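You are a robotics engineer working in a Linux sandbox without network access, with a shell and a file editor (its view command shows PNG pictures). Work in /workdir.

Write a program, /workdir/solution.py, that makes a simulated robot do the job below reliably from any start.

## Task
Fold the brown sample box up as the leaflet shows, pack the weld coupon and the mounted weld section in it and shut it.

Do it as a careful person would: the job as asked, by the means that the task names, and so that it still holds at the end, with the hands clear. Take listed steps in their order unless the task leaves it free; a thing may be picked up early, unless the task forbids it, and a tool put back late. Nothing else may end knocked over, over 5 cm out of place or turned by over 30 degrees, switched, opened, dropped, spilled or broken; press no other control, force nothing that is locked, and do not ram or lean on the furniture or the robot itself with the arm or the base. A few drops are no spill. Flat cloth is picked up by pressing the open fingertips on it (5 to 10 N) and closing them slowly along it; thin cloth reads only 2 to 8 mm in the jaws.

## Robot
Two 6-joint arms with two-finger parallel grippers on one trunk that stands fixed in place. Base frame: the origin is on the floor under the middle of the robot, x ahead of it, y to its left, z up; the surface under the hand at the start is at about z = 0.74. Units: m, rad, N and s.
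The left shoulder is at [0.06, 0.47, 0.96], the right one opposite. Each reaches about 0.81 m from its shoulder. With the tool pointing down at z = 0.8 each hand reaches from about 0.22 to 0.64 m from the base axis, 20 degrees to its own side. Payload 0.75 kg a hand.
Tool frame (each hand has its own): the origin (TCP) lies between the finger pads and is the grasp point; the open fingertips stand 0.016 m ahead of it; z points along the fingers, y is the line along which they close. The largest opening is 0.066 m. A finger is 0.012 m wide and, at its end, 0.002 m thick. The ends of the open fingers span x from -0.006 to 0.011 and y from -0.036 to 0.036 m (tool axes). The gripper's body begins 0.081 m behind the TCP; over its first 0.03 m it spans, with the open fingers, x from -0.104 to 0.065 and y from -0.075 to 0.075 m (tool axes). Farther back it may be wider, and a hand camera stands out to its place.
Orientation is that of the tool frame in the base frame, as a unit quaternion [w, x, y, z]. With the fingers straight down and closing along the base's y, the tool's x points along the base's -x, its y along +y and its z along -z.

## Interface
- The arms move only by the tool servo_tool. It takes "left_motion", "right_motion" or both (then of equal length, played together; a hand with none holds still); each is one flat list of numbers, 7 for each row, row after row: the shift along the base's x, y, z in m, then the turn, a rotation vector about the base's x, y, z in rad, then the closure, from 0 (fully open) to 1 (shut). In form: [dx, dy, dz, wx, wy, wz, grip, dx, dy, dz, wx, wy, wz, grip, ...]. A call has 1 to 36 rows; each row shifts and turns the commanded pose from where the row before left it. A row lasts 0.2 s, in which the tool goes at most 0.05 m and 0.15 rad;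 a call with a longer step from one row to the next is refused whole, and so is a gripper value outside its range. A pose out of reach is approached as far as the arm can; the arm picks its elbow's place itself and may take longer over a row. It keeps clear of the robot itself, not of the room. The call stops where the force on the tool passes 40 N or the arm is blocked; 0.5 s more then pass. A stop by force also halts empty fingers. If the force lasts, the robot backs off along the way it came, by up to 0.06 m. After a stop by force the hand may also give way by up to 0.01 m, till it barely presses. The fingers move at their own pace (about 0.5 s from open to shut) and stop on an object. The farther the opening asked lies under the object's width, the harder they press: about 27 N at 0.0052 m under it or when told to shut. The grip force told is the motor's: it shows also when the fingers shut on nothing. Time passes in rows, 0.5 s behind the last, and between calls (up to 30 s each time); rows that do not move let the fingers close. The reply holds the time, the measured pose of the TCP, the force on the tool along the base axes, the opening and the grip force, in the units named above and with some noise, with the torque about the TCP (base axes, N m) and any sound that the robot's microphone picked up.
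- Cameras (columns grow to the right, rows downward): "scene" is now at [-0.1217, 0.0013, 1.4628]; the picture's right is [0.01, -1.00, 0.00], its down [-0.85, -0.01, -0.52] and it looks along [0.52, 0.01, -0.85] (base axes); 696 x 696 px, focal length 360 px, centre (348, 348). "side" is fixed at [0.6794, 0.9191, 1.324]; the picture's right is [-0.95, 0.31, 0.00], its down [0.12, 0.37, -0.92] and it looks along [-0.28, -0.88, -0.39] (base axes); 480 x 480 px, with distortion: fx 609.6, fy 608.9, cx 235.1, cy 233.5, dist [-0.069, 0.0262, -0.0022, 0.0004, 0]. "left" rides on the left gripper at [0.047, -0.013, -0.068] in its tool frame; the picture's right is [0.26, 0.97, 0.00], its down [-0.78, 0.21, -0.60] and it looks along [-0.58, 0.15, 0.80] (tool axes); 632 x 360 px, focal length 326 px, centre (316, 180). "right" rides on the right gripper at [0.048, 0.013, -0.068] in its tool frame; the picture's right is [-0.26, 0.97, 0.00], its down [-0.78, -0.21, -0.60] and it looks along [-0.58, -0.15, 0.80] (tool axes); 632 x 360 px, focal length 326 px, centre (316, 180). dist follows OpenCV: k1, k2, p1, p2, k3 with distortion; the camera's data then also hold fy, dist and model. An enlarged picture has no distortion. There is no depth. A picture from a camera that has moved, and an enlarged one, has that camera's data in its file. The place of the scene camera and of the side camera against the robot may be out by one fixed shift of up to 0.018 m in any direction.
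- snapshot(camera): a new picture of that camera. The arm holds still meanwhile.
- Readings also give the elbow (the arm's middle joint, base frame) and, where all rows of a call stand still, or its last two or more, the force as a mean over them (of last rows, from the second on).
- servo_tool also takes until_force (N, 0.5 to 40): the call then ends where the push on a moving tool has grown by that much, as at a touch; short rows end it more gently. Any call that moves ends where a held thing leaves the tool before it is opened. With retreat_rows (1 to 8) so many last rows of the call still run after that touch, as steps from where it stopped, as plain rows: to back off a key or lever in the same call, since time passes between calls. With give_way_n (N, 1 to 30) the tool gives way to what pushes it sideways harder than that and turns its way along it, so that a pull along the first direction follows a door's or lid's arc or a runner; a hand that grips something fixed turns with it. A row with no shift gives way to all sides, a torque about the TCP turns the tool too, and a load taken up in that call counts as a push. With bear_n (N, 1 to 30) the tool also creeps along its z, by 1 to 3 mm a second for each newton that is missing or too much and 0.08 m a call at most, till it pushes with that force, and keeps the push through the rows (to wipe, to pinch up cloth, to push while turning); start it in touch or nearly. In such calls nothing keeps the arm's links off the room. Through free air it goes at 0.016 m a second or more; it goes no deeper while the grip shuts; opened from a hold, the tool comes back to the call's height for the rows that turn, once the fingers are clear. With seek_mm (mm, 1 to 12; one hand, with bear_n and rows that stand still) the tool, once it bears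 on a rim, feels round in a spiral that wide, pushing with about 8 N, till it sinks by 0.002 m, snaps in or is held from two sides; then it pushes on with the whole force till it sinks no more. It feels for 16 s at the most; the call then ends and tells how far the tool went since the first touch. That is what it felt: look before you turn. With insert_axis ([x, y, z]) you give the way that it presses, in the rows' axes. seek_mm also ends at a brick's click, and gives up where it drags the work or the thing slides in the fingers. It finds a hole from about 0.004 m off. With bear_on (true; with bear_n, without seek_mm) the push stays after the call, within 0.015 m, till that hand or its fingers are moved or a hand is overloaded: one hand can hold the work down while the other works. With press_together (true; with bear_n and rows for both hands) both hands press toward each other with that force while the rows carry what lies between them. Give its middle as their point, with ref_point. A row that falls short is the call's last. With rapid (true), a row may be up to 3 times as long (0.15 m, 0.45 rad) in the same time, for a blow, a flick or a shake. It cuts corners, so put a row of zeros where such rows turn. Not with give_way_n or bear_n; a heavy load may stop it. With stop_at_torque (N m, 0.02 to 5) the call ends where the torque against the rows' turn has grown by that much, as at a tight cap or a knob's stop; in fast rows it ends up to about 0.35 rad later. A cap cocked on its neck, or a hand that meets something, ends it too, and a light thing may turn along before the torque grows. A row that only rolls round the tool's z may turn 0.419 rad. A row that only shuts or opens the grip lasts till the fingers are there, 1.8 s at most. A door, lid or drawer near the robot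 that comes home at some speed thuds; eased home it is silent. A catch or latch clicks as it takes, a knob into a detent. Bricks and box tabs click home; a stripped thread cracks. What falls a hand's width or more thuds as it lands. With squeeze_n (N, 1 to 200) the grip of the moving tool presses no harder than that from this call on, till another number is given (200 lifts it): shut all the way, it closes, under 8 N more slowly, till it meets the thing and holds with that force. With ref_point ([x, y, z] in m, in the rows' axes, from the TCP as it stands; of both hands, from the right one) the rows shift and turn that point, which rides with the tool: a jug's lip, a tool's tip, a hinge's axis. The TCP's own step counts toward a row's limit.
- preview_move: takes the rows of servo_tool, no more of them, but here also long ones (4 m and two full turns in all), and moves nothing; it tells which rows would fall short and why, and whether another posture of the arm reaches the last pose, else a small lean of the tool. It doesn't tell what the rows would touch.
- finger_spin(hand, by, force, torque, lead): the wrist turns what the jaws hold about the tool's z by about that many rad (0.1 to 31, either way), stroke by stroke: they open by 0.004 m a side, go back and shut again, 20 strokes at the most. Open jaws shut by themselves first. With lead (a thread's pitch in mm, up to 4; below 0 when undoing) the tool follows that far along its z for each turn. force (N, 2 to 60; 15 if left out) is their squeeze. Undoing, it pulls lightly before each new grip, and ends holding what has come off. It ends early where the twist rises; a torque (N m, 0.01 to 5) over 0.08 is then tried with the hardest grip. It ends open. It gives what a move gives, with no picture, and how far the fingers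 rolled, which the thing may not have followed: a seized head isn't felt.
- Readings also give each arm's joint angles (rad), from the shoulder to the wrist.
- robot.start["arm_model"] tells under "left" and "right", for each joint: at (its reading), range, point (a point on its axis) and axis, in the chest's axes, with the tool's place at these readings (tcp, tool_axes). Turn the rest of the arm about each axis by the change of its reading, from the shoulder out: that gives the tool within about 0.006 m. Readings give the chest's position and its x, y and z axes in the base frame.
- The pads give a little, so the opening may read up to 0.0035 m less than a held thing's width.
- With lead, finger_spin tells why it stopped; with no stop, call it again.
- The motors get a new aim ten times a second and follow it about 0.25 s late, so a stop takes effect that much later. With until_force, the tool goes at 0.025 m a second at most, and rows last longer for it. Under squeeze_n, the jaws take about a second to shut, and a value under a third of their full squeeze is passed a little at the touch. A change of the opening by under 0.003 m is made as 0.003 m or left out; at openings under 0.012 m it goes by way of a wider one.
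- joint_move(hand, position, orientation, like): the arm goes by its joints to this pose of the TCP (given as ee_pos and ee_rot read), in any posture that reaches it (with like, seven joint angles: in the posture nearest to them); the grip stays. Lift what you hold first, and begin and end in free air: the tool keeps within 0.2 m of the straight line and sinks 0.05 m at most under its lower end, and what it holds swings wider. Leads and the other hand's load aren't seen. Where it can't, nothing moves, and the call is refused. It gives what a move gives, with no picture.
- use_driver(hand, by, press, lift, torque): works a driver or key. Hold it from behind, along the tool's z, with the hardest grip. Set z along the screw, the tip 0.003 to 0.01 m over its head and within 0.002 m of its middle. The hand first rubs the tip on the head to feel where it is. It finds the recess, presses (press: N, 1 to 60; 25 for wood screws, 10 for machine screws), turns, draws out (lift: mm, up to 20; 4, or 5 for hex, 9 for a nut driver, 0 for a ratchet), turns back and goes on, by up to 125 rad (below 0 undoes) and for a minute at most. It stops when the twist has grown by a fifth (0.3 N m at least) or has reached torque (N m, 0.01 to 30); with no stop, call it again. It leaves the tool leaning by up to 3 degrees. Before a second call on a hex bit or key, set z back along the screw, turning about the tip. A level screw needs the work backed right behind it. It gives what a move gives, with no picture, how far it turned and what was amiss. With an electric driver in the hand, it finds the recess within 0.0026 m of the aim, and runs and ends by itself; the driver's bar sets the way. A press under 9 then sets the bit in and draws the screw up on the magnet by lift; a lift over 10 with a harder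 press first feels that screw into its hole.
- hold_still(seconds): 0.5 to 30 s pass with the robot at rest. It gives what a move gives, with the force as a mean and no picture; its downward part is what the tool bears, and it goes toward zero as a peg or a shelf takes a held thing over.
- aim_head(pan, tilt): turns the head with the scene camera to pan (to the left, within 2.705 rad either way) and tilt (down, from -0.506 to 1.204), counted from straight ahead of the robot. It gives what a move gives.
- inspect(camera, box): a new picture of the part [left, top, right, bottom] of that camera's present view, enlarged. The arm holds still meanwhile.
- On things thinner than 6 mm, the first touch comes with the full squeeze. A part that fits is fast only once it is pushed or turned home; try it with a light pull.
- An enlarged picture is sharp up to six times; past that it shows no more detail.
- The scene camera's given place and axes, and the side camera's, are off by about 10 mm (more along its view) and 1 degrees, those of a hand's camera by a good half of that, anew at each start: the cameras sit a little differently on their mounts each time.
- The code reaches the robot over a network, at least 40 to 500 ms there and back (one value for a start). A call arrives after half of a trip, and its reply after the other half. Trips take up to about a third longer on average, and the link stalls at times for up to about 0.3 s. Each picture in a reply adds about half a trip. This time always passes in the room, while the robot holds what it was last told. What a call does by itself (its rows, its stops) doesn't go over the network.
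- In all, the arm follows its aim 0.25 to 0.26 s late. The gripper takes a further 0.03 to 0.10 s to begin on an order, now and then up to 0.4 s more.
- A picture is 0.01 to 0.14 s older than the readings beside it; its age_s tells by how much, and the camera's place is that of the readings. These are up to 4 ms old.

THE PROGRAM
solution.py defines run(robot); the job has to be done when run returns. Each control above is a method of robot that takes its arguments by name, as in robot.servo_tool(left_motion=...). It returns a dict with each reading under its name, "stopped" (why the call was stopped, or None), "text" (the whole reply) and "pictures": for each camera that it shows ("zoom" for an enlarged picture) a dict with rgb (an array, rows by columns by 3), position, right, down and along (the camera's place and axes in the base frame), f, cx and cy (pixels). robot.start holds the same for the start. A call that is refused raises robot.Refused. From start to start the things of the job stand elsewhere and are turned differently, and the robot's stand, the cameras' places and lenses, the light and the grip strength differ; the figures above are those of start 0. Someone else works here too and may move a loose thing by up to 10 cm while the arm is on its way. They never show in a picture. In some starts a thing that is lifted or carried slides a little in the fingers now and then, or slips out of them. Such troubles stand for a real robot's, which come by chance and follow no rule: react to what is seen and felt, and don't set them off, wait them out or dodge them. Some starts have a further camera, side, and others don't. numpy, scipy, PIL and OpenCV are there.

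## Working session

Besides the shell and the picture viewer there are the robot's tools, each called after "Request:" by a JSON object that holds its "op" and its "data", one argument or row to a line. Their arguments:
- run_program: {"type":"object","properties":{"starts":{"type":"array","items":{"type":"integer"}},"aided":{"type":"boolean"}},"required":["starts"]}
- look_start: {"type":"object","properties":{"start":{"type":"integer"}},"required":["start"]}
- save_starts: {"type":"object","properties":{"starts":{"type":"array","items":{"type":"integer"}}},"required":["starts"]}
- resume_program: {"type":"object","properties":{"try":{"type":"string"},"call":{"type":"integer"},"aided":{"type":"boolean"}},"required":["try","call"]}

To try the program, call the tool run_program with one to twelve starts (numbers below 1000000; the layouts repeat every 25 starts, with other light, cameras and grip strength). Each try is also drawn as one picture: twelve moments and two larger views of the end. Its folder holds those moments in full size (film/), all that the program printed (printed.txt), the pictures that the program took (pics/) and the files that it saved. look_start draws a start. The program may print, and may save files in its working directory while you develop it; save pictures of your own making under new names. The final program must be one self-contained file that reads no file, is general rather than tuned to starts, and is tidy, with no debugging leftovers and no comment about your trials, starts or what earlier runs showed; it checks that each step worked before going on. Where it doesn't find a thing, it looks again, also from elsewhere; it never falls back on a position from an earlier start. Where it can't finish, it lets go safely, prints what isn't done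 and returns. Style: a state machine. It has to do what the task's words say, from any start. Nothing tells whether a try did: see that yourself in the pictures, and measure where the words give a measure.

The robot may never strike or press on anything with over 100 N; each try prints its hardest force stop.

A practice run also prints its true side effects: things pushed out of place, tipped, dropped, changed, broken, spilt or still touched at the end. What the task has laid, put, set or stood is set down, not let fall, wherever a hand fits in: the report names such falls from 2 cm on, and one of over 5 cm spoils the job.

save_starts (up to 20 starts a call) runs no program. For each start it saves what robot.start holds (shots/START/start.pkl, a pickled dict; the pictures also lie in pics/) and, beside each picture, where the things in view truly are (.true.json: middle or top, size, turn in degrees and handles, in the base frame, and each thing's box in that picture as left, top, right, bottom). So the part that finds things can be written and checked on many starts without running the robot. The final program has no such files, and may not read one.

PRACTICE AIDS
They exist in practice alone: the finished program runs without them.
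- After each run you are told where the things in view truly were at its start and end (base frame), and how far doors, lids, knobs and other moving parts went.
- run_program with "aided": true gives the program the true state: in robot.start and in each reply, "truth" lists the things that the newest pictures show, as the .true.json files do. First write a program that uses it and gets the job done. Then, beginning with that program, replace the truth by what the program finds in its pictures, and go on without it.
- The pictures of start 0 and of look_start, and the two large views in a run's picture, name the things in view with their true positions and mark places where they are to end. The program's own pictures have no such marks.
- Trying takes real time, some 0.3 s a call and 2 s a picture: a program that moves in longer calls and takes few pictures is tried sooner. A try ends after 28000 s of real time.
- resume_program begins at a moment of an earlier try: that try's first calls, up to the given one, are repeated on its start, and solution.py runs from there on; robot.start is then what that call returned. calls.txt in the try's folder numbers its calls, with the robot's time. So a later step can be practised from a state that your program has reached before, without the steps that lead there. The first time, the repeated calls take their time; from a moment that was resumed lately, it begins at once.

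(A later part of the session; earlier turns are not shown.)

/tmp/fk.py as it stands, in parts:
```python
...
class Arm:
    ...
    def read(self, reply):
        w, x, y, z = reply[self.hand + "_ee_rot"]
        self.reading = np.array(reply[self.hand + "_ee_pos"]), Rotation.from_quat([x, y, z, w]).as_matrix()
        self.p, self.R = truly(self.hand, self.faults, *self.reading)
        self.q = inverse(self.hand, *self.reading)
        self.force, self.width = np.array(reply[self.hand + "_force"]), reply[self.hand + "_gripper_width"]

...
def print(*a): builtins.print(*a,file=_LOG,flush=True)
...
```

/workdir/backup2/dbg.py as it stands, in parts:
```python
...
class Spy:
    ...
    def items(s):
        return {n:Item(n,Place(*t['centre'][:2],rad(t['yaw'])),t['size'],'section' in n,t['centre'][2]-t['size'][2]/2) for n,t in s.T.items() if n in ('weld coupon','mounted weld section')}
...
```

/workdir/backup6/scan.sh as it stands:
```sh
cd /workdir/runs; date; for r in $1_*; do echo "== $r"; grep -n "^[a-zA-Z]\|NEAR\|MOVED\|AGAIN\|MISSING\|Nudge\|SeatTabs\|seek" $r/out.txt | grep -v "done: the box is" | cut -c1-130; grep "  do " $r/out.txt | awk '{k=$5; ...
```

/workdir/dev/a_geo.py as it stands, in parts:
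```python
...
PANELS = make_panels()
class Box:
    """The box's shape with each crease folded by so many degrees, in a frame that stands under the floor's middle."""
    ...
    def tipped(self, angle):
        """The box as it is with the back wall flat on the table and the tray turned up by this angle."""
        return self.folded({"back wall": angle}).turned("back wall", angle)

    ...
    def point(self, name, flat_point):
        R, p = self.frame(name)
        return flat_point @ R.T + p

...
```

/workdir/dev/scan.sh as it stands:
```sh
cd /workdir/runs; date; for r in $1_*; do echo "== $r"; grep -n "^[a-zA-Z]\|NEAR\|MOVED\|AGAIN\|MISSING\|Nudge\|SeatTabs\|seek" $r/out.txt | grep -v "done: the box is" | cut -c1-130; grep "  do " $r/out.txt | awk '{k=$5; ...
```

```bash
cd /workdir/dev; ./scan.sh 065; for r in ../runs/065_*; do echo "== $r"; awk '/CreaseBack/{f=1} f' $r/out.txt | grep "  do \|  look" | grep -v Carry | cut -c1-150; done | head -120
```

```text
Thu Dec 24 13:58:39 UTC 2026
== 065_start137
Drag x4, Carry x10, 
== 065_start138
61:lid: the fingertip found no edge
RaiseLid lid x3, Carry x8, 
== 065_start141
RaiseLid lid x2, Drag x6, Carry x11, 
== 065_start143
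Drag x2, Carry x7, 
== ../runs/065_start137
  do 445 t=970 cpu=100 CreaseBack back wall 2.9 (384,-8,12)  r dir90 tilt40 q[47 34 110 74 33 -118] | l dir-120 tilt30 q[-37 38 101 -47 41 -136] |
  look 466 (381,-2,15)  bw=19 lid=24 | err(-0,-1,0.0) 
  look 479 (400,-212,355)   | err(-1,-0,0.0) 
  do 479 t=1063 cpu=115 FoldOver flap 0.7 (400,-212,355)  l dir-105 tilt50 q[-26 52 78 -60 62 20] | r dir30 tilt30 q[61 34 90 -31 35 -5] |
  look 519 (398,-211,354)  fl=69 | err(-1,-0,0.1) 
  look 529 (436,-240,344)   | err(-1,-0,-0.3) 
  do 529 t=1158 cpu=124 FoldOver left wing 1.0 (436,-240,344)  l dir0 tilt50 q[-67 43 99 87 37 -35] | r dir90 tilt15 q[36 49 65 11 55 46] |
  look 564 (438,-239,344)  Lw=89 | err(-1,-0,-0.1) 
  look 574 (437,-210,34)   | err(-1,0,-0.2) Lw:88/93
  do 574 t=1253 cpu=132 FoldOver right wing 1.1 (437,-210,34)  l dir-165 tilt50 q[-33 57 67 -52 74 41] | r dir90 tilt15 q[48 32 98 20 49 91] |
  look 613 (436,-211,34)  Rw=96 | err(-0,0,-0.1) Lw:89/93
  look 623 (457,27,44)   | err(-1,-1,-0.2) Lw:89/93
  do 626 t=1356 cpu=145 Transfer mounted weld section 0.1 (457,27,44)  l dir0 tilt0 q[-19 42 85 0 53 131] |
  look 648 (457,27,44)   | err(-1,-1,-0.3) Lw:89/93
  look 664 (461,87,74)   | err(-1,-0,-0.1) lid:26/22
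  do 665 t=1434 cpu=153 Transfer weld coupon 0.0 (461,87,74)  l dir0 tilt0 q[-28 32 106 0 42 -86] |
  look 683 (461,87,74)   | err(-1,-0,-0.1) 
  look 696 (461,87,4)  bw=19 lid=23 | err(-0,-1,-0.0) 
  do 698 t=1495 cpu=160 Shut shut 0.0 (461,87,4)  l dir-90 tilt30 q[5 22 114 -40 52 28] | r dir90 tilt56 q[37 56 68 74 46 -18] |
  look 735 (460,73,3)  bw=86 lid=94 fl=86 | err(0,-2,-0.1) 
  look 738 (460,73,3)   | err(-0,-1,-0.0) 
== ../runs/065_start138
  do 458 t=920 cpu=97 CreaseBack back wall 2.2 (436,54,162)  l dir90 tilt40 q[-35 36 105 -62 44 121] | r dir-60 tilt30 q[39 46 84 41 43 -28] |
  look 479 (435,51,160)  bw=20 lid=26 | err(-1,0,-0.0) 
  do 479 t=965 cpu=101 FoldOver flap 1.0 (435,51,160)  r dir-75 tilt50 q[10 30 132 89 48 -57] | l dir150 tilt30 q[-67 48 62 13 42 -112] |
  look 520 (432,50,162)  fl=64 | err(-1,0,0.1) 
  do 520 t=1032 cpu=105 FoldOver left wing 1.6 (432,50,162)  r dir-30 tilt50 q[14 57 67 43 86 -63] | l dir150 tilt30 q[-67 50 61 14 42 -23] |
  look 559 (430,51,162)  Lw=96 | err(-1,0,-0.0) 
  look 569 (370,141,231)   | err(0,1,0.0) 
  do 569 t=1127 cpu=113 FoldOver right wing 1.1 (370,141,231)  r dir-165 tilt50 q[30 41 102 104 28 -31] | l dir90 tilt15 q[-42 51 61 1 54 -94] |
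  look 607 (378,132,234)  lid=23 Rw=93 | err(0,1,0.1) 
  do 607 t=1192 cpu=117 Transfer weld coupon 0.0 (378,132,234)  l dir0 tilt0 q[-21 45 78 0 56 -73] |
  look 624 (378,131,234)   | err(0,1,-0.0) 
  do 625 t=1226 cpu=120 Transfer mounted weld section 0.4 (378,131,234)  l dir0 tilt0 q[-25 27 116 0 37 -115] |
  look 645 (378,132,234)   | err(0,1,-0.1) 
  look 658 (379,132,204)   | err(0,0,0.2) 
  do 660 t=1280 cpu=127 Shut shut 0.1 (379,132,204)  r dir-120 tilt38 q[23 39 88 50 45 -26] | l dir75 tilt56 q[-22 29 133 -109 48 74] |
  look 699 (373,141,202)  bw=86 lid=94 fl=86 | err(-0,1,0.2) 
  look 702 (373,140,202)  lid=91 | err(-0,1,0.2) lid:91/95
== ../runs/065_start141
  do 508 t=1141 cpu=117 CreaseBack back wall 2.3 (413,50,168)  l dir90 tilt40 q[-40 33 112 -71 37 122] | r dir-60 tilt30 q[39 45 87 41 45 145] |
  look 529 (410,44,166)  bw=19 | err(-0,1,-0.2) 
  look 540 (548,45,136)   | err(-1,0,0.0) 
  do 540 t=1222 cpu=128 FoldOver left wing 0.6 (548,45,136)  r dir-15 tilt50 q[15 55 70 49 78 -47] | l dir180 tilt30 q[-61 46 69 14 37 94] |
  look 581 (546,47,137)  Lw=96 | err(-1,0,0.1) 
  look 592 (606,-42,97)   | err(-1,-0,0.0) 
  do 592 t=1337 cpu=138 FoldOver right wing 1.1 (606,-42,97)  l dir180 tilt50 q[-38 40 105 -98 33 42] | r dir-30 tilt15 q[45 28 93 8 46 124] |
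  look 630 (605,-43,97)  Rw=92 | err(-1,-0,-0.1) 
  look 642 (566,-226,36)  Lw=92 | err(-0,-0,0.0) 
  do 642 t=1444 cpu=148 FoldOver flap 1.1 (566,-226,36)  l dir-120 tilt50 q[-38 41 102 -95 33 19] | r dir90 tilt15 q[36 44 74 17 64 82] |
  look 680 (565,-225,36)  fl=68 | err(-0,-0,-0.2) 
  look 691 (447,41,46)   | err(-1,-2,0.1) Lw:91/95
  do 691 t=1544 cpu=157 Transfer weld coupon 0.0 (447,41,46)  l dir0 tilt0 q[-20 39 91 0 50 -42] |
  look 711 (447,41,46)   | err(-1,-1,-0.0) Lw:91/95
  do 712 t=1581 cpu=160 Transfer mounted weld section 0.1 (447,41,46)  l dir0 tilt0 q[-30 48 73 0 59 90] |
  look 729 (447,41,46)   | err(-1,-1,0.2) Lw:91/95
  look 741 (447,44,16)   | err(-0,-2,0.2) 
  do 743 t=1642 cpu=167 Shut shut 0.0 (447,44,16)  l dir-90 tilt30 q[-5 8 137 -54 35 24] | r dir90 tilt56 q[33 57 65 66 60 -111] |
  look 781 (447,35,16)  bw=86 lid=97 fl=86 | err(-0,-2,0.1) 
  look 784 (447,35,16)   | err(-0,-1,0.2) 
== ../runs/065_start143
  do 411 t=943 cpu=101 CreaseBack back wall 2.3 (440,51,159)  l dir90 tilt40 q[-34 37 102 -58 47 120] | r dir-60 tilt30 q[39 45 86 42 40 -26] |
  look 432 (437,47,157)  bw=20 lid=24 | err(1,0,-0.1) 
  do 432 t=992 cpu=105 FoldOver flap 0.9 (437,47,157)  r dir-75 tilt50 q[11 28 137 96 47 -61] | l dir150 tilt30 q[-67 47 65 11 40 -108] |
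  look 467 (433,43,158)  fl=64 | err(1,-0,-0.1) 
  do 467 t=1061 cpu=109 FoldOver left wing 1.7 (433,43,158)  r dir-15 tilt50 q[15 58 64 37 93 122] | l dir150 tilt30 q[-67 49 63 12 40 -19] |
  look 506 (433,45,158)  Lw=94 | err(1,-0,-0.1) 
  look 517 (335,106,238)  Lbe=89 | err(0,0,0.0) lid:27/22
  do 517 t=1172 cpu=120 FoldOver right wing 1.1 (335,106,238)  r dir-165 tilt50 q[26 41 102 94 34 -30] | l dir90 tilt15 q[-46 49 64 5 53 -106] |
  look 554 (343,99,240)  lid=23 Rw=91 | err(0,0,0.2) 
  do 554 t=1244 cpu=123 Transfer weld coupon 0.0 (343,99,240)  l dir0 tilt0 q[-29 30 109 0 41 37] |
  look 573 (343,99,240)   | err(0,0,0.2) 
  do 574 t=1286 cpu=127 Transfer mounted weld section 0.2 (343,99,240)  l dir120 tilt15 q[-30 45 80 11 42 -38] |
  look 594 (343,99,240)   | err(0,0,0.2) 
  look 606 (362,99,191)   | err(1,-0,-0.0) 
  do 608 t=1348 cpu=133 Shut shut 0.0 (362,99,191)  r dir-90 tilt30 q[22 28 104 41 49 -16] | l dir90 tilt56 q[-28 30 132 -116 46 40] |
  look 646 (358,111,190)  bw=87 lid=95 fl=86 | err(1,-0,0.2) 
  look 649 (358,111,190)  lid=91 | err(0,0,0.1) 
```

```bash
cd /workdir/runs; awk '/do 569 /{f=1} /look 607/{print; f=0} f' 065_start138/out.txt | cut -c1-170; echo; awk '/do 529 /{f=1} /look 564/{print; f=0} f' 065_start137/out.txt | cut -c1-170; sed -n 40,66p 065_start138/out.txt | cut -c1-170
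```

```text
  do 569 t=1127 cpu=113 FoldOver right wing 1.1 (370,141,231)  r dir-165 tilt50 q[30 41 102 104 28 -31] | l dir90 tilt15 q[-42 51 61 1 54 -94] |
570 travel r[137 246 100] e[-2 1 -2] F[4 0 1] | l[-29 156 146] e[1 -1 0] F[0 -9 0]  
572 perform l[-28 168 15] e[2 -1 0] F[-1 -7 2] lid=18.8 box=(368,138,-128.0,19) 
573 settle l[-29 170 15] e[1 1 0] F[0 -5 1] box=(369,137,-128.0,19) 
574 touch r[140 246 9] e[1 1 -2] F[4 -1 2]  
575 settle r[137 245 10] e[-2 0 0] F[4 -1 2]  
576 touch r[137 246 4] e[-2 1 0] F[4 -1 3]  
577 touch r[137 246 2] e[-2 1 1] F[5 -1 4]  
578 touch r[136 246 2] e[-3 1 4] F[6 -2 7]  
579 perform r[111 246 5] e[-2 1 0] F[3 -1 2]  
580 settle r[113 245 4] e[-1 0 -1] F[0 -1 1]  
581 perform r[114 245 2] e[0 0 0] F[2 -1 7]  
582 touch l[-31 171 11] e[-1 0 0] F[0 -6 3] lid=16.2 box=(369,137,-128.0,22) 
583 touch l[-31 171 6] e[-1 -1 0] F[-1 -8 3] box=(373,134,-128.0,29) 
584 touch l[-31 171 5] e[-1 0 3] F[-1 -11 6] Rw=3.2 box=(374,133,-128.0,29) 
585 press l[-32 172 2] e[-2 0 -4] F[0 7 22] Rw=15.5 box=(380,131,-129.0,36) 
586 press l[-32 172 2] e[-2 0 -3] F[0 7 26]  
587 sweep r[108 246 11] e[-4 0 2] F[2 1 -9] Rw=32.2 
588 sweep r[107 245 17] e[-1 0 -2] F[0 0 -10] Rw=40.2 
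589 sweep r[102 246 22] e[3 0 -3] F[6 0 -7] Rw=55.1 
590 sweep r[89 245 33] e[-1 0 5] F[9 -2 0] Rw=87.6 
591 sweep r[77 245 31] e[-2 0 4] F[8 0 6] Rw=110.5 
592 sweep r[71 245 20] e[2 0 -2] F[6 -1 8] Rw=132.8 
593 sweep r[65 245 11] e[2 0 -3] F[2 -1 8] Rw=161.3 
594 settle r[64 245 11] e[1 0 -3] F[3 1 5] Rw=162.7 
595 settle r[64 245 11] e[1 0 -3] F[0 1 4]  
596 settle r[64 245 11] e[1 0 -3] F[-1 0 2]  
597 settle r[64 245 11] e[1 0 -3] F[-1 1 3]  
598 settle r[65 245 11] e[2 0 -3] F[-1 1 2]  
599 settle r[65 245 11] e[1 0 -3] F[1 0 1]  
600 sweep  Rw=160.1 
601 sweep r[96 245 32] e[-2 -1 6] F[-7 1 -5] Rw=96.6 
602 let_go r[115 244 29] e[0 -1 -3] F[-6 1 -4]  
603 let_go l[-33 156 55] e[-1 -1 0] F[0 11 -3] bw=17.3 lid=19.1 box=(368,141,-129.0,12) 
604 leave r[114 246 117] e[-2 2 -3] F[-1 0 -3] | l[-34 155 119] e[-2 -2 -1] F[0 -1 -3] bw=19.1 lid=21.8 box=(372,131,-126.0,0) 
605 travel r[524 293 271] e[-1 -1 -3] F[-3 2 1] | l[-155 -256 274] e[-1 0 0] F[-1 4 1]  
  look 607 (378,132,234)  lid=23 Rw=93 | err(0,1,0.1) 

  do 529 t=1158 cpu=124 FoldOver left wing 1.0 (436,-240,344)  l dir0 tilt50 q[-67 43 99 87 37 -35] | r dir90 tilt15 q[36 49 65 11 55 46] |
530 travel l[-141 245 99] e[-2 0 -2] F[-3 4 2] | r[28 159 143] e[-2 1 -1] F[-6 -6 0]  
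532 perform r[31 169 15] e[1 0 0] F[-5 -6 2] lid=18.8 box=(436,-237,-16.0,19) 
533 touch l[-142 245 9] e[-3 0 0] F[-2 3 3] box=(436,-236,-16.0,19) 
534 settle l[-140 245 10] e[-1 0 1] F[-4 4 3] box=(437,-236,-16.0,19) 
535 touch l[-139 245 4] e[0 0 0] F[-4 3 3]  
536 touch l[-139 245 1] e[0 0 1] F[-3 3 3]  
537 touch l[-138 244 1] e[1 -1 3] F[-5 5 7]  
538 perform l[-113 246 4] e[1 1 0] F[-4 4 2] box=(437,-235,-16.0,19) 
539 perform l[-114 246 1] e[0 1 0] F[-6 4 12]  
540 touch r[32 173 15] e[2 2 4] F[0 0 3] bw=18.2 lid=17.5 box=(437,-236,-16.0,19) 
541 settle r[28 170 7] e[-2 -2 -4] F[-5 -7 2] lid=15.5 box=(440,-235,-14.0,27) 
542 touch r[29 171 6] e[-1 -1 1] F[-4 -6 5] Lw=3.2 box=(441,-233,-14.0,29) 
543 touch r[29 171 5] e[-1 0 2] F[-5 -7 8] Lw=6.5 box=(442,-231,-14.0,31) 
544 touch r[30 172 4] e[0 1 5] F[-6 -8 10] Lw=7.9 box=(442,-228,-15.0,33) 
545 press r[30 172 2] e[0 1 -2] F[1 1 24] Lw=15.4 box=(442,-227,-15.0,34) 
546 press r[30 172 2] e[0 1 -2] F[3 3 29]  
547 sweep l[-109 245 9] e[3 0 0] F[-4 0 -8] Lw=28.6 
548 sweep l[-106 246 15] e[2 1 -3] F[-2 -3 -11] Lw=40.2 
549 sweep l[-100 247 20] e[0 2 -5] F[-4 -1 -10] Lw=58.3 box=(441,-226,-15.0,34) 
550 sweep l[-90 247 28] e[0 2 0] F[-9 1 -1] Lw=84.9 
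551 sweep l[-78 247 30] e[1 2 3] F[-9 3 2] Lw=106.8 
552 sweep l[-68 248 24] e[2 2 2] F[-5 3 5] Lw=130.7 
553 sweep l[-62 248 13] e[1 2 -1] F[-3 3 7] Lw=158.0 
554 settle l[-62 247 13] e[2 2 -1] F[0 1 5]  
555 settle l[-62 247 12] e[1 2 -1] F[1 1 3]  
556 settle l[-63 245 13] e[0 0 -1] F[-1 1 3]  
557 sweep  Lw=156.7 
558 sweep l[-104 238 27] e[-6 -7 2] F[5 -6 -4] Lw=93.1 
559 let_go l[-125 238 26] e[-2 0 -1] F[4 -4 -4]  
560 let_go r[31 162 53] e[1 2 0] F[5 7 -3] lid=16.9 box=(438,-236,-16.0,17) 
561 leave l[-125 238 118] e[-1 0 -2] F[0 0 -4] | r[33 162 119] e[2 2 -1] F[1 2 -3] bw=19.4 lid=21.6 box=(437,-240,-16.0,0) 
562 travel l[-343 556 273] e[-2 -1 -1] F[3 -1 2] | r[-112 -218 273] e[2 1 -1] F[3 1 0]  
  look 564 (438,-239,344)  Lw=89 | err(-1,-0,-0.1) 
  look 65 (409,-4,208)   | err(0,0,0.0) 
  item 67 mounted weld section (396,309,0)  err 1mm 0d tilt 0
  item 67 weld coupon (529,282,52)  err 1mm -1d tilt 0
  do 67 t=124 cpu=12 RaiseLid lid 1.0 (409,-4,208)  r dir-90 tilt12 q[19 52 66 13 65 -15] | l dir120 tilt42 q[-60 63 55 39 30 -109] |
68 travel r[1 322 101] e[1 -1 1] F[5 0 1] | l[5 101 103] e[5 -2 -3] F[0 -9 2]  
70 touch l[3 102 14] e[3 -1 0] F[0 -8 3]  
71 settle l[0 104 14] e[0 1 0] F[0 -6 3]  
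72 touch l[-1 103 7] e[-1 0 -1] F[0 -9 3]  
73 touch l[-1 104 5] e[-1 1 0] F[-1 -9 4] box=(404,-6,-152.0,0) 
74 touch l[-1 106 5] e[-1 3 3] F[0 -10 6] box=(405,-7,-152.0,0) 
75 press l[-2 105 5] e[-2 2 0] F[-1 2 22]  
76 press l[-2 105 5] e[-2 2 0] F[-1 -2 20]  
77 touch r[4 329 5] e[4 -2 -3] F[5 0 1]  
78 settle r[1 330 5] e[1 -1 -4] F[3 -1 0]  
79 touch r[-2 330 3] e[-2 0 1] F[6 -1 2]  
80 touch r[-2 331 0] e[-2 0 1] F[8 -2 3]  
81 touch r[-3 331 0] e[-3 1 4] F[9 -1 7]  
82 meet_edge r[-3 331 0] e[-3 0 0] F[-8 1 -3]  
83 meet_edge r[-7 325 3] e[-4 -4 3] F[3 0 -2] | l[-2 105 5] e[-2 2 0] F[0 1 22]  
84 meet_edge r[-9 314 4] e[-6 -9 4] F[-4 1 -1] | l[-2 105 5] e[-2 2 0] F[-1 -7 23]  
85 meet_edge r[-9 305 3] e[-6 -8 3] F[-8 2 -1] | l[-2 105 5] e[-2 2 0] F[0 -3 22]  
lid: the fingertip found no edge
86 give_up r[-9 300 3] e[-6 -12 3] F[-7 2 -1] | l[-2 105 5] e[-2 2 0] F[0 -4 24]  
87 let_go r[-9 301 21] e[-1 0 -2] F[-3 -1 -3] | l[-2 106 23] e[0 1 -2] F[1 10 -4] box=(405,-6,-152.0,0) 
88 leave r[-9 300 120] e[-1 -1 0] F[-1 0 -3] | l[-2 105 118] e[0 0 -2] F[0 1 -4]  
89 travel r[332 333 272] e[0 1 -2] F[-2 0 1] | l[-76 -440 274] e[-2 2 0] F[-3 2 2]  
  look 91 (410,-5,208)   | err(0,0,0.2) 
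```

```bash
cd /workdir/dev; cat > /tmp/bal.py <<'EOF'
exec(open('/workdir/dev/a_geo.py').read())
def com(box):
    M=0;C=0
    for n,p in PANELS.items():
        c=p.corners[:,:2]; h=ConvexHull(c); c=c[h.vertices]; x,y=c.T; xr,yr=np.roll(x,-1),np.roll(y,-1); cr=x*yr-xr*y; A=cr.sum()/2
        g=np.array([((x+xr)*cr).sum()/6/A,((y+yr)*cr).sum()/6/A,0]); M+=A; C=C+A*box.point(n,g)
    return C/M
tray={n:90 for n in PANELS if n not in('floor','lid','back wall','flap','right wing','left wing')}
for extra in ({}, {'flap':65},{'left wing':92},{'left wing':92,'right wing':92,'flap':65}):
  print(extra)
  for lid in (14,18,22,26):
    print('  lid',lid,[ (bw,round((com(Box({**tray,'lid':lid,**extra}).tipped(bw))[1]-PANELS['back wall'].hinge[1])*1000,1)) for bw in (0,10,14,17,20,23)])
EOF
python3 /tmp/bal.py; cd ../runs; for r in 065_*; do awk '/CreaseBack/{f=1} /Transfer/{if(f)exit} f' $r/out.txt | grep -A3 "let_go" | grep -o "^[0-9]* [a-z_]* .*box=.*" | sed -E 's/^([0-9]+ [a-z_]+).*,([0-9]+)\) *$/\1:\2/' | tr '\n' ' '; echo; done
```

```text
{}
  lid 14 [(0, np.float64(-11.7)), (10, np.float64(-9.3)), (14, np.float64(-7.8)), (17, np.float64(-6.6)), (20, np.float64(-5.1)), (23, np.float64(-3.6))]
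  lid 18 [(0, np.float64(-12.3)), (10, np.float64(-9.9)), (14, np.float64(-8.4)), (17, np.float64(-7.2)), (20, np.float64(-5.7)), (23, np.float64(-4.2))]
  lid 22 [(0, np.float64(-13.0)), (10, np.float64(-10.6)), (14, np.float64(-9.2)), (17, np.float64(-7.9)), (20, np.float64(-6.5)), (23, np.float64(-4.9))]
  lid 26 [(0, np.float64(-13.9)), (10, np.float64(-11.5)), (14, np.float64(-10.1)), (17, np.float64(-8.8)), (20, np.float64(-7.4)), (23, np.float64(-5.8))]
{'flap': 65}
  lid 14 [(0, np.float64(-12.5)), (10, np.float64(-10.0)), (14, np.float64(-8.6)), (17, np.float64(-7.3)), (20, np.float64(-5.9)), (23, np.float64(-4.3))]
  lid 18 [(0, np.float64(-13.1)), (10, np.float64(-10.7)), (14, np.float64(-9.2)), (17, np.float64(-8.0)), (20, np.float64(-6.5)), (23, np.float64(-5.0))]
  lid 22 [(0, np.float64(-13.9)), (10, np.float64(-11.5)), (14, np.float64(-10.0)), (17, np.float64(-8.7)), (20, np.float64(-7.3)), (23, np.float64(-5.7))]
  lid 26 [(0, np.float64(-14.8)), (10, np.float64(-12.4)), (14, np.float64(-10.9)), (17, np.float64(-9.7)), (20, np.float64(-8.2)), (23, np.float64(-6.7))]
{'left wing': 92}
  lid 14 [(0, np.float64(-11.9)), (10, np.float64(-9.5)), (14, np.float64(-8.0)), (17, np.float64(-6.7)), (20, np.float64(-5.3)), (23, np.float64(-3.7))]
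  lid 18 [(0, np.float64(-12.5)), (10, np.float64(-10.1)), (14, np.float64(-8.7)), (17, np.float64(-7.4)), (20, np.float64(-6.0)), (23, np.float64(-4.4))]
  lid 22 [(0, np.float64(-13.3)), (10, np.float64(-10.9)), (14, np.float64(-9.4)), (17, np.float64(-8.2)), (20, np.float64(-6.7)), (23, np.float64(-5.2))]
  lid 26 [(0, np.float64(-14.2)), (10, np.float64(-11.8)), (14, np.float64(-10.4)), (17, np.float64(-9.1)), (20, np.float64(-7.7)), (23, np.float64(-6.1))]
{'left wing': 92, 'right wing': 92, 'flap': 65}
  lid 14 [(0, np.float64(-12.8)), (10, np.float64(-10.4)), (14, np.float64(-8.9)), (17, np.float64(-7.6)), (20, np.float64(-6.2)), (23, np.float64(-4.7))]
  lid 18 [(0, np.float64(-13.5)), (10, np.float64(-11.1)), (14, np.float64(-9.7)), (17, np.float64(-8.4)), (20, np.float64(-7.0)), (23, np.float64(-5.4))]
  lid 22 [(0, np.float64(-14.4)), (10, np.float64(-12.0)), (14, np.float64(-10.5)), (17, np.float64(-9.3)), (20, np.float64(-7.8)), (23, np.float64(-6.3))]
  lid 26 [(0, np.float64(-15.4)), (10, np.float64(-13.0)), (14, np.float64(-11.5)), (17, np.float64(-10.3)), (20, np.float64(-8.8)), (23, np.float64(-7.3))]
461 perform:0 515 let_go:0 560 let_go:17 561 leave:0 609 let_go:18 610 leave:0 
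473 let_go:22 474 perform:0 516 let_go:23 517 leave:0 555 let_go:19 556 leave:0 603 let_go:12 604 leave:0 
523 let_go:23 524 perform:0 576 let_go:15 577 leave:0 626 let_go:9 627 leave:0 676 let_go:18 677 leave:0 
427 perform:0 463 let_go:25 464 leave:0 501 let_go:20 502 leave:0 549 let_go:10 550 leave:0 
```

Request:
{"op": "run_program", "data": {
  "starts": [150,159,164,167,170,160,165,151,152,155,169,172],
  "aided": true
}}

```text
start 150: the program ran to its end; ended at 2074 s after 878 calls; force stops 0; side effects: none; picture: runs/066_start150/film.png
truly, at the start (base frame, m): brown sample box middle [0.432, -0.221, 0.741], turned 137.0 degrees; weld coupon middle [0.432, 0.088, 0.749], turned -180.0 degrees; brown sample box inside top [0.43, -0.223, 0.743], turned 137.0 degrees; mounted weld section middle [0.384, 0.005, 0.749], turned 178.0 degrees; sample box leaflet middle [0.556, -0.446, 0.873], turned -137.0 degrees; brown sample box back wall middle [0.359, -0.299, 0.741], turned to -0.0 degrees (shut 90.0, open 0.0); brown sample box left back ear middle [0.444, -0.377, 0.741], turned to 0.0 degrees (shut 90.0, open 0.0); brown sample box left lid wing middle [0.365, -0.446, 0.741], turned to 0.0 degrees (shut 90.0, open 0.0); brown sample box lid middle [0.29, -0.372, 0.741], turned to 0.0 degrees (shut 90.0, open 0.0); brown sample box left side middle [0.516, -0.301, 0.741], turned to 0.0 degrees (shut 90.0, open 0.0); brown sample box right back ear middle [0.275, -0.219, 0.741], turned to 0.0 degrees (shut 90.0, open 0.0); brown sample box right lid wing middle [0.211, -0.302, 0.741], turned to 0.0 degrees (shut 90.0, open 0.0); brown sample box lid flap middle [0.225, -0.442, 0.741], turned to 0.0 degrees (shut 90.0,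 open 0.0); brown sample box right side middle [0.347, -0.142, 0.741], turned to 0.0 degrees (shut 90.0, open 0.0); brown sample box front wall middle [0.504, -0.144, 0.741], turned to -0.0 degrees (shut 90.0, open 0.0); brown sample box left front ear middle [0.589, -0.222, 0.741], turned to -0.0 degrees (shut 90.0, open 0.0)
truly, at the end (base frame, m): brown sample box middle [0.474, -0.007, 0.741], turned 13.0 degrees; weld coupon middle [0.493, 0.033, 0.752], turned 13.0 degrees; brown sample box inside top [0.474, -0.006, 0.743], turned 13.0 degrees; mounted weld section middle [0.425, 0.013, 0.752], turned 40.0 degrees; sample box leaflet middle [0.556, -0.446, 0.873], turned -137.0 degrees; brown sample box left front ear middle [0.431, -0.098, 0.766], turned to 89.6 degrees (shut 90.0, open 0.0)
truly, parts that move: brown sample box back wall turns from 90 (shut) to 0 (open) degrees: -0 at the start, -2.6 to 90.5 on the way, 87.5 at the end; brown sample box left back ear turns from 90 (shut) to 0 (open) degrees: 0 at the start, -51.2 to 147.4 on the way, 89.4 at the end; brown sample box left lid wing turns from 90 (shut) to 0 (open) degrees: 0 at the start, 0 to 164.3 on the way, 95.4 at the end; brown sample box lid turns from 90 (shut) to 0 (open) degrees: 0 at the start, 0 to 93.9 on the way, 93.9 at the end; brown sample box left side turns from 90 (shut) to 0 (open) degrees: 0 at the start, 0 to 152.7 on the way, 89.8 at the end; brown sample box right back ear turns from 90 (shut) to 0 (open) degrees: 0 at the start, -54.2 to 149 on the way, 89.4 at the end; brown sample box right lid wing turns from 90 (shut) to 0 (open) degrees: 0 at the start, 0 to 164.2 on the way, 93.5 at the end; brown sample box lid flap turns from 90 (shut) to 0 (open) degrees: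 0 at the start, 0 to 138.9 on the way, 85.8 at the end

start 159: the program ran to its end; ended at 1933 s after 848 calls; force stops 0; side effects: none; picture: runs/066_start159/film.png
truly, at the start (base frame, m): brown sample box middle [0.362, -0.177, 0.741], turned 164.0 degrees; weld coupon middle [0.517, 0.048, 0.749], turned 12.0 degrees; brown sample box inside top [0.361, -0.179, 0.743], turned 164.0 degrees; mounted weld section middle [0.67, 0.137, 0.749], turned 95.0 degrees; brown sample box back wall middle [0.333, -0.279, 0.741], turned to -0.0 degrees (shut 90.0, open 0.0); brown sample box left side middle [0.473, -0.209, 0.741], turned to 0.0 degrees (shut 90.0, open 0.0); brown sample box left back ear middle [0.444, -0.31, 0.741], turned to 0.0 degrees (shut 90.0, open 0.0); brown sample box right side middle [0.25, -0.146, 0.741], turned to 0.0 degrees (shut 90.0, open 0.0); brown sample box front wall middle [0.39, -0.075, 0.741], turned to -0.0 degrees (shut 90.0, open 0.0); brown sample box right back ear middle [0.222, -0.247, 0.741], turned to 0.0 degrees (shut 90.0, open 0.0); brown sample box wall top middle [0.398, -0.049, 0.741], turned to -0.0 degrees (shut 90.0, open 0.0); brown sample box left front ear middle [0.502, -0.105, 0.741], turned to -0.0 degrees (shut 90.0, open 0.0); brown sample box lid middle [0.306, -0.376, 0.741], turned to 0.0 degrees (shut 90.0, open 0.0); brown sample box right front ear middle [0.28, -0.042, 0.741], turned to -0.0 degrees (shut 90.0, open 0.0); brown sample box inner wall middle [0.405, -0.023, 0.741], turned to 0.0 degrees (shut 90.0, open 0.0); brown sample box left lid wing middle [0.406, -0.407, 0.741], turned to 0.0 degrees (shut 90.0, open 0.0)
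truly, at the end (base frame, m): brown sample box middle [0.483, 0.042, 0.741], turned 169.0 degrees; weld coupon middle [0.457, 0.047, 0.752], turned 108.0 degrees; brown sample box inside top [0.482, 0.04, 0.743], turned 169.0 degrees; mounted weld section middle [0.524, 0.004, 0.752], turned 113.0 degrees; sample box leaflet middle [0.636, -0.428, 0.873], turned -141.0 degrees; brown sample box right front ear middle [0.437, 0.131, 0.766], turned to 89.6 degrees (shut 90.0, open 0.0)
truly, parts that move: brown sample box back wall turns from 90 (shut) to 0 (open) degrees: -0 at the start, -2.6 to 90.5 on the way, 87.6 at the end; brown sample box left side turns from 90 (shut) to 0 (open) degrees: 0 at the start, 0 to 150.4 on the way, 89.8 at the end; brown sample box left back ear turns from 90 (shut) to 0 (open) degrees: 0 at the start, -43.6 to 146.7 on the way, 89.4 at the end; brown sample box right side turns from 90 (shut) to 0 (open) degrees: 0 at the start, 0 to 153.2 on the way, 89.6 at the end; brown sample box front wall turns from 90 (shut) to 0 (open) degrees: -0 at the start, -0.3 to 90.6 on the way, 89.4 at the end; brown sample box right back ear turns from 90 (shut) to 0 (open) degrees: 0 at the start, -53.1 to 144.6 on the way, 89.4 at the end; brown sample box wall top turns from 90 (shut) to 0 (open) degrees: -0 at the start, -0.1 to 97.9 on the way, 94.4 at the end; brown sample box left front ear turns from 90 (shut) to 0 (open) degrees: -0 at the start, -43.7 to 150 on the way, 89.6 at the end

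start 164: the program ran to its end; ended at 1700 s after 799 calls; force stops 0; side effects: none; picture: runs/066_start164/film.png
truly, at the start (base frame, m): brown sample box middle [0.369, -0.098, 0.741], turned 136.0 degrees; weld coupon middle [0.559, 0.104, 0.749], turned -24.0 degrees; brown sample box inside top [0.367, -0.099, 0.743], turned 136.0 degrees; mounted weld section middle [0.618, 0.178, 0.749], turned 107.0 degrees; brown sample box back wall middle [0.295, -0.174, 0.741], turned to -0.0 degrees (shut 90.0, open 0.0); brown sample box right side middle [0.286, -0.017, 0.741], turned to 0.0 degrees (shut 90.0, open 0.0); brown sample box right back ear middle [0.212, -0.093, 0.741], turned to 0.0 degrees (shut 90.0, open 0.0); brown sample box front wall middle [0.442, -0.022, 0.741], turned to -0.0 degrees (shut 90.0, open 0.0); brown sample box left side middle [0.451, -0.179, 0.741], turned to 0.0 degrees (shut 90.0, open 0.0); brown sample box right front ear middle [0.361, 0.059, 0.741], turned to -0.0 degrees (shut 90.0, open 0.0); brown sample box left back ear middle [0.378, -0.254, 0.741], turned to 0.0 degrees (shut 90.0, open 0.0); brown sample box wall top middle [0.461, -0.003, 0.741], turned to -0.0 degrees (shut 90.0, open 0.0); brown sample box lid middle [0.225, -0.246, 0.741], turned to 0.0 degrees (shut 90.0, open 0.0); brown sample box inner wall middle [0.48, 0.016, 0.741], turned to 0.0 degrees (shut 90.0, open 0.0); brown sample box left front ear middle [0.526, -0.102, 0.741], turned to -0.0 degrees (shut 90.0, open 0.0); brown sample box right lid wing middle [0.147, -0.174, 0.741], turned to 0.0 degrees (shut 90.0, open 0.0)
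truly, at the end (base frame, m): brown sample box middle [0.463, -0.002, 0.741], turned 13.0 degrees; weld coupon middle [0.433, -0.002, 0.752], turned -107.0 degrees; brown sample box inside top [0.463, 0.0, 0.743], turned 13.0 degrees; mounted weld section middle [0.503, 0.039, 0.752], turned 152.0 degrees
truly, parts that move: brown sample box back wall turns from 90 (shut) to 0 (open) degrees: -0 at the start, -2.6 to 90.5 on the way, 87.5 at the end; brown sample box right side turns from 90 (shut) to 0 (open) degrees: 0 at the start, 0 to 157.8 on the way, 89.7 at the end; brown sample box right back ear turns from 90 (shut) to 0 (open) degrees: 0 at the start, -68.9 to 145 on the way, 89.4 at the end; brown sample box front wall turns from 90 (shut) to 0 (open) degrees: -0 at the start, -0.1 to 90.7 on the way, 89.4 at the end; brown sample box left side turns from 90 (shut) to 0 (open) degrees: 0 at the start, 0 to 158.7 on the way, 89.8 at the end; brown sample box right front ear turns from 90 (shut) to 0 (open) degrees: -0 at the start, -69 to 155.1 on the way, 89.6 at the end; brown sample box left back ear turns from 90 (shut) to 0 (open) degrees: 0 at the start, -71 to 147.3 on the way, 89.4 at the end; brown sample box wall top turns from 90 (shut) to 0 (open) degrees: -0 at the start, -0 to 99 on the way, 94.1 at the end

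start 167: the program ran to its end; ended at 1366 s after 712 calls; force stops 0; side effects: none; picture: runs/066_start167/film.png
truly, at the start (base frame, m): brown sample box middle [0.345, -0.15, 0.741], turned 157.0 degrees; weld coupon middle [0.627, 0.124, 0.749], turned 97.0 degrees; brown sample box inside top [0.345, -0.152, 0.743], turned 157.0 degrees; mounted weld section middle [0.623, -0.09, 0.749], turned -150.0 degrees; brown sample box left back ear middle [0.411, -0.292, 0.741], turned to 0.0 degrees (shut 90.0, open 0.0); brown sample box left side middle [0.452, -0.195, 0.741], turned to 0.0 degrees (shut 90.0, open 0.0); brown sample box back wall middle [0.305, -0.248, 0.741], turned to -0.0 degrees (shut 90.0, open 0.0); brown sample box left lid wing middle [0.362, -0.384, 0.741], turned to 0.0 degrees (shut 90.0, open 0.0); sample box leaflet middle [0.65, -0.361, 0.873], turned -114.0 degrees; brown sample box left front ear middle [0.493, -0.095, 0.741], turned to -0.0 degrees (shut 90.0, open 0.0); brown sample box lid middle [0.266, -0.34, 0.741], turned to 0.0 degrees (shut 90.0, open 0.0); brown sample box front wall middle [0.386, -0.052, 0.741], turned to -0.0 degrees (shut 90.0, open 0.0); brown sample box wall top middle [0.396, -0.027, 0.741], turned to -0.0 degrees (shut 90.0, open 0.0); brown sample box right back ear middle [0.198, -0.203, 0.741], turned to 0.0 degrees (shut 90.0, open 0.0); brown sample box right side middle [0.238, -0.106, 0.741], turned to 0.0 degrees (shut 90.0, open 0.0); brown sample box inner wall middle [0.407, -0.002, 0.741], turned to 0.0 degrees (shut 90.0, open 0.0)
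truly, at the end (base frame, m): brown sample box middle [0.396, -0.09, 0.741], turned 7.0 degrees; weld coupon middle [0.425, -0.083, 0.752], turned 127.0 degrees; brown sample box inside top [0.396, -0.089, 0.743], turned 7.0 degrees; mounted weld section middle [0.349, -0.064, 0.752], turned 169.0 degrees; brown sample box left front ear middle [0.343, -0.175, 0.766], turned to 89.6 degrees (shut 90.0, open 0.0); brown sample box wall top middle [0.405, -0.168, 0.789], turned to 94.0 degrees (shut 90.0, open 0.0); brown sample box front wall middle [0.405, -0.172, 0.766], turned to 89.4 degrees (shut 90.0, open 0.0); brown sample box inner wall middle [0.405, -0.164, 0.765], turned to 85.2 degrees (shut 90.0, open 0.0); brown sample box lid flap middle [0.404, -0.16, 0.763], turned to 84.8 degrees (shut 90.0, open 0.0); brown sample box left side middle [0.305, -0.101, 0.766], turned to 89.7 degrees (shut 90.0, open 0.0); brown sample box right front ear middle [0.467, -0.161, 0.766], turned to 89.6 degrees (shut 90.0, open 0.0); brown sample box left lid wing middle [0.311, -0.095, 0.768], turned to 96.7 degrees (shut 90.0, open 0.0); sample box leaflet middle [0.65, -0.361, 0.873], turned -114.0 degrees; brown sample box lid middle [0.395, -0.083, 0.786], turned to 94.8 degrees (shut 90.0, open 0.0)
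truly, parts that move: brown sample box left back ear turns from 90 (shut) to 0 (open) degrees: 0 at the start, -26.3 to 145.9 on the way, 89.4 at the end; brown sample box left side turns from 90 (shut) to 0 (open) degrees: 0 at the start, 0 to 145.5 on the way, 89.7 at the end; brown sample box back wall turns from 90 (shut) to 0 (open) degrees: -0 at the start, -2.8 to 90.5 on the way, 87.6 at the end; brown sample box left lid wing turns from 90 (shut) to 0 (open) degrees: 0 at the start, 0 to 164 on the way, 96.7 at the end; brown sample box left front ear turns from 90 (shut) to 0 (open) degrees: -0 at the start, -26.3 to 148.8 on the way, 89.6 at the end; brown sample box lid turns from 90 (shut) to 0 (open) degrees: 0 at the start, 0 to 94.8 on the way, 94.8 at the end; brown sample box front wall turns from 90 (shut) to 0 (open) degrees: -0 at the start, -0 to 90.7 on the way, 89.4 at the end; brown sample box wall top turns from 90 (shut) to 0 (open) degrees: -0 at the start, -0.2 to 98.5 on the way, 94 at the end

start 170: the program ran to its end; ended at 1783 s after 833 calls; force stops 0; side effects: none; picture: runs/066_start170/film.png
truly, at the start (base frame, m): brown sample box middle [0.378, -0.14, 0.741], turned 128.0 degrees; weld coupon middle [0.557, 0.194, 0.749], turned 22.0 degrees; brown sample box inside top [0.377, -0.141, 0.743], turned 128.0 degrees; mounted weld section middle [0.592, 0.088, 0.749], turned 29.0 degrees; brown sample box right side middle [0.307, -0.049, 0.741], turned to 0.0 degrees (shut 90.0, open 0.0); brown sample box back wall middle [0.294, -0.205, 0.741], turned to -0.0 degrees (shut 90.0, open 0.0); brown sample box right back ear middle [0.224, -0.113, 0.741], turned to 0.0 degrees (shut 90.0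, open 0.0); brown sample box front wall middle [0.461, -0.075, 0.741], turned to -0.0 degrees (shut 90.0, open 0.0); brown sample box right front ear middle [0.391, 0.017, 0.741], turned to -0.0 degrees (shut 90.0, open 0.0); brown sample box wall top middle [0.483, -0.058, 0.741], turned to -0.0 degrees (shut 90.0, open 0.0); brown sample box left side middle [0.449, -0.231, 0.741], turned to 0.0 degrees (shut 90.0, open 0.0); brown sample box left back ear middle [0.366, -0.295, 0.741], turned to 0.0 degrees (shut 90.0, open 0.0); brown sample box inner wall middle [0.504, -0.041, 0.741], turned to 0.0 degrees (shut 90.0, open 0.0); brown sample box lid middle [0.215, -0.267, 0.741], turned to 0.0 degrees (shut 90.0, open 0.0); brown sample box right lid wing middle [0.148, -0.185, 0.741], turned to 0.0 degrees (shut 90.0, open 0.0); brown sample box left front ear middle [0.534, -0.165, 0.741], turned to -0.0 degrees (shut 90.0, open 0.0)
truly, at the end (base frame, m): brown sample box middle [0.463, 0.0, 0.741], turned 15.0 degrees; weld coupon middle [0.432, 0.004, 0.752], turned -105.0 degrees; brown sample box inside top [0.462, 0.002, 0.743], turned 15.0 degrees; mounted weld section middle [0.496, 0.045, 0.752], turned 45.0 degrees; brown sample box left front ear middle [0.423, -0.092, 0.766], turned to 89.6 degrees (shut 90.0, open 0.0)
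truly, parts that move: brown sample box right side turns from 90 (shut) to 0 (open) degrees: 0 at the start, 0 to 153.3 on the way, 89.9 at the end; brown sample box back wall turns from 90 (shut) to 0 (open) degrees: -0 at the start, -2.5 to 90.5 on the way, 87.5 at the end; brown sample box right back ear turns from 90 (shut) to 0 (open) degrees: 0 at the start, -53.5 to 146.3 on the way, 89.4 at the end; brown sample box front wall turns from 90 (shut) to 0 (open) degrees: -0 at the start, -0.1 to 90.6 on the way, 89.4 at the end; brown sample box right front ear turns from 90 (shut) to 0 (open) degrees: -0 at the start, -53.6 to 155.6 on the way, 89.6 at the end; brown sample box wall top turns from 90 (shut) to 0 (open) degrees: -0 at the start, -0.1 to 98.8 on the way, 94.7 at the end; brown sample box left side turns from 90 (shut) to 0 (open) degrees: 0 at the start, 0 to 158.5 on the way, 89.8 at the end; brown sample box left back ear turns from 90 (shut) to 0 (open) degrees: 0 at the start, -71.3 to 148.3 on the way, 89.4 at the end

start 160: the program ran to its end; ended at 1530 s after 699 calls; force stops 0; side effects: none; picture: runs/066_start160/film.png
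truly, at the start (base frame, m): brown sample box middle [0.433, -0.084, 0.741], turned 180.0 degrees; weld coupon middle [0.434, 0.28, 0.749], turned 43.0 degrees; brown sample box inside top [0.433, -0.086, 0.743], turned 180.0 degrees; mounted weld section middle [0.581, 0.296, 0.749], turned -99.0 degrees; brown sample box right front ear middle [0.318, 0.024, 0.741], turned to -0.0 degrees (shut 90.0, open 0.0); brown sample box right side middle [0.317, -0.084, 0.741], turned to 0.0 degrees (shut 90.0, open 0.0); brown sample box front wall middle [0.433, 0.022, 0.741], turned to -0.0 degrees (shut 90.0, open 0.0); brown sample box right back ear middle [0.318, -0.189, 0.741], turned to 0.0 degrees (shut 90.0, open 0.0); brown sample box wall top middle [0.433, 0.049, 0.741], turned to -0.0 degrees (shut 90.0, open 0.0); brown sample box inner wall middle [0.433, 0.076, 0.741], turned to 0.0 degrees (shut 90.0, open 0.0); brown sample box back wall middle [0.433, -0.19, 0.741], turned to -0.0 degrees (shut 90.0, open 0.0); brown sample box left front ear middle [0.549, 0.024, 0.741], turned to -0.0 degrees (shut 90.0, open 0.0); brown sample box left side middle [0.549, -0.084, 0.741], turned to 0.0 degrees (shut 90.0, open 0.0); brown sample box right lid wing middle [0.328, -0.293, 0.741], turned to 0.0 degrees (shut 90.0, open 0.0); brown sample box lid middle [0.433, -0.29, 0.741], turned to 0.0 degrees (shut 90.0, open 0.0); brown sample box left back ear middle [0.549, -0.189, 0.741], turned to 0.0 degrees (shut 90.0, open 0.0)
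truly, at the end (base frame, m): brown sample box middle [0.336, 0.025, 0.741], turned -173.0 degrees; weld coupon middle [0.357, 0.008, 0.752], turned -143.0 degrees; brown sample box inside top [0.336, 0.023, 0.743], turned -173.0 degrees; mounted weld section middle [0.288, 0.039, 0.752], turned -2.0 degrees; brown sample box wall top middle [0.327, 0.103, 0.789], turned to 94.8 degrees (shut 90.0, open 0.0); brown sample box front wall middle [0.326, 0.106, 0.766], turned to 89.4 degrees (shut 90.0, open 0.0); brown sample box right front ear middle [0.265, 0.096, 0.766], turned to 89.6 degrees (shut 90.0, open 0.0); brown sample box inner wall middle [0.327, 0.099, 0.765], turned to 84.4 degrees (shut 90.0, open 0.0); brown sample box lid flap middle [0.328, 0.095, 0.765], turned to 85.4 degrees (shut 90.0, open 0.0); brown sample box left front ear middle [0.389, 0.11, 0.766], turned to 89.6 degrees (shut 90.0, open 0.0); brown sample box right back ear middle [0.281, -0.06, 0.766], turned to 89.4 degrees (shut 90.0, open 0.0)
truly, parts that move: brown sample box right front ear turns from 90 (shut) to 0 (open) degrees: -0 at the start, -69.2 to 153.8 on the way, 89.6 at the end; brown sample box right side turns from 90 (shut) to 0 (open) degrees: 0 at the start, 0 to 158 on the way, 89.9 at the end; brown sample box front wall turns from 90 (shut) to 0 (open) degrees: -0 at the start, -0 to 90.7 on the way, 89.4 at the end; brown sample box right back ear turns from 90 (shut) to 0 (open) degrees: 0 at the start, -69.2 to 145.4 on the way, 89.4 at the end; brown sample box wall top turns from 90 (shut) to 0 (open) degrees: -0 at the start, -0.1 to 98.6 on the way, 94.8 at the end; brown sample box inner wall turns from 90 (shut) to 0 (open) degrees: 0 at the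 start, 0 to 109.3 on the way, 84.4 at the end; brown sample box back wall turns from 90 (shut) to 0 (open) degrees: -0 at the start, -2.6 to 90.5 on the way, 87.5 at the end; brown sample box left front ear turns from 90 (shut) to 0 (open) degrees: -0 at the start, -69.3 to 153.5 on the way, 89.6 at the end

start 165: the program ran to its end; ended at 1350 s after 672 calls; force stops 0; side effects: none; picture: runs/066_start165/film.png
truly, at the start (base frame, m): brown sample box middle [0.339, -0.08, 0.741], turned -36.0 degrees; weld coupon middle [0.518, 0.421, 0.749], turned 169.0 degrees; brown sample box inside top [0.34, -0.078, 0.743], turned -36.0 degrees; mounted weld section middle [0.351, 0.33, 0.749], turned 161.0 degrees; brown sample box back wall middle [0.401, 0.006, 0.741], turned to -0.0 degrees (shut 90.0, open 0.0); brown sample box left side middle [0.245, -0.012, 0.741], turned to 0.0 degrees (shut 90.0, open 0.0); brown sample box front wall middle [0.276, -0.165, 0.741], turned to -0.0 degrees (shut 90.0, open 0.0); brown sample box right side middle [0.432, -0.148, 0.741], turned to 0.0 degrees (shut 90.0, open 0.0); brown sample box wall top middle [0.26, -0.187, 0.741], turned to -0.0 degrees (shut 90.0, open 0.0); brown sample box left back ear middle [0.307, 0.073, 0.741], turned to 0.0 degrees (shut 90.0, open 0.0); brown sample box right back ear middle [0.494, -0.062, 0.741], turned to 0.0 degrees (shut 90.0, open 0.0); brown sample box right front ear middle [0.369, -0.235, 0.741], turned to -0.0 degrees (shut 90.0, open 0.0); brown sample box inner wall middle [0.245, -0.209, 0.741], turned to 0.0 degrees (shut 90.0, open 0.0); brown sample box lid middle [0.46, 0.087, 0.741], turned to 0.0 degrees (shut 90.0, open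 0.0); brown sample box left lid wing middle [0.376, 0.152, 0.741], turned to 0.0 degrees (shut 90.0, open 0.0); brown sample box right lid wing middle [0.547, 0.028, 0.741], turned to 0.0 degrees (shut 90.0, open 0.0)
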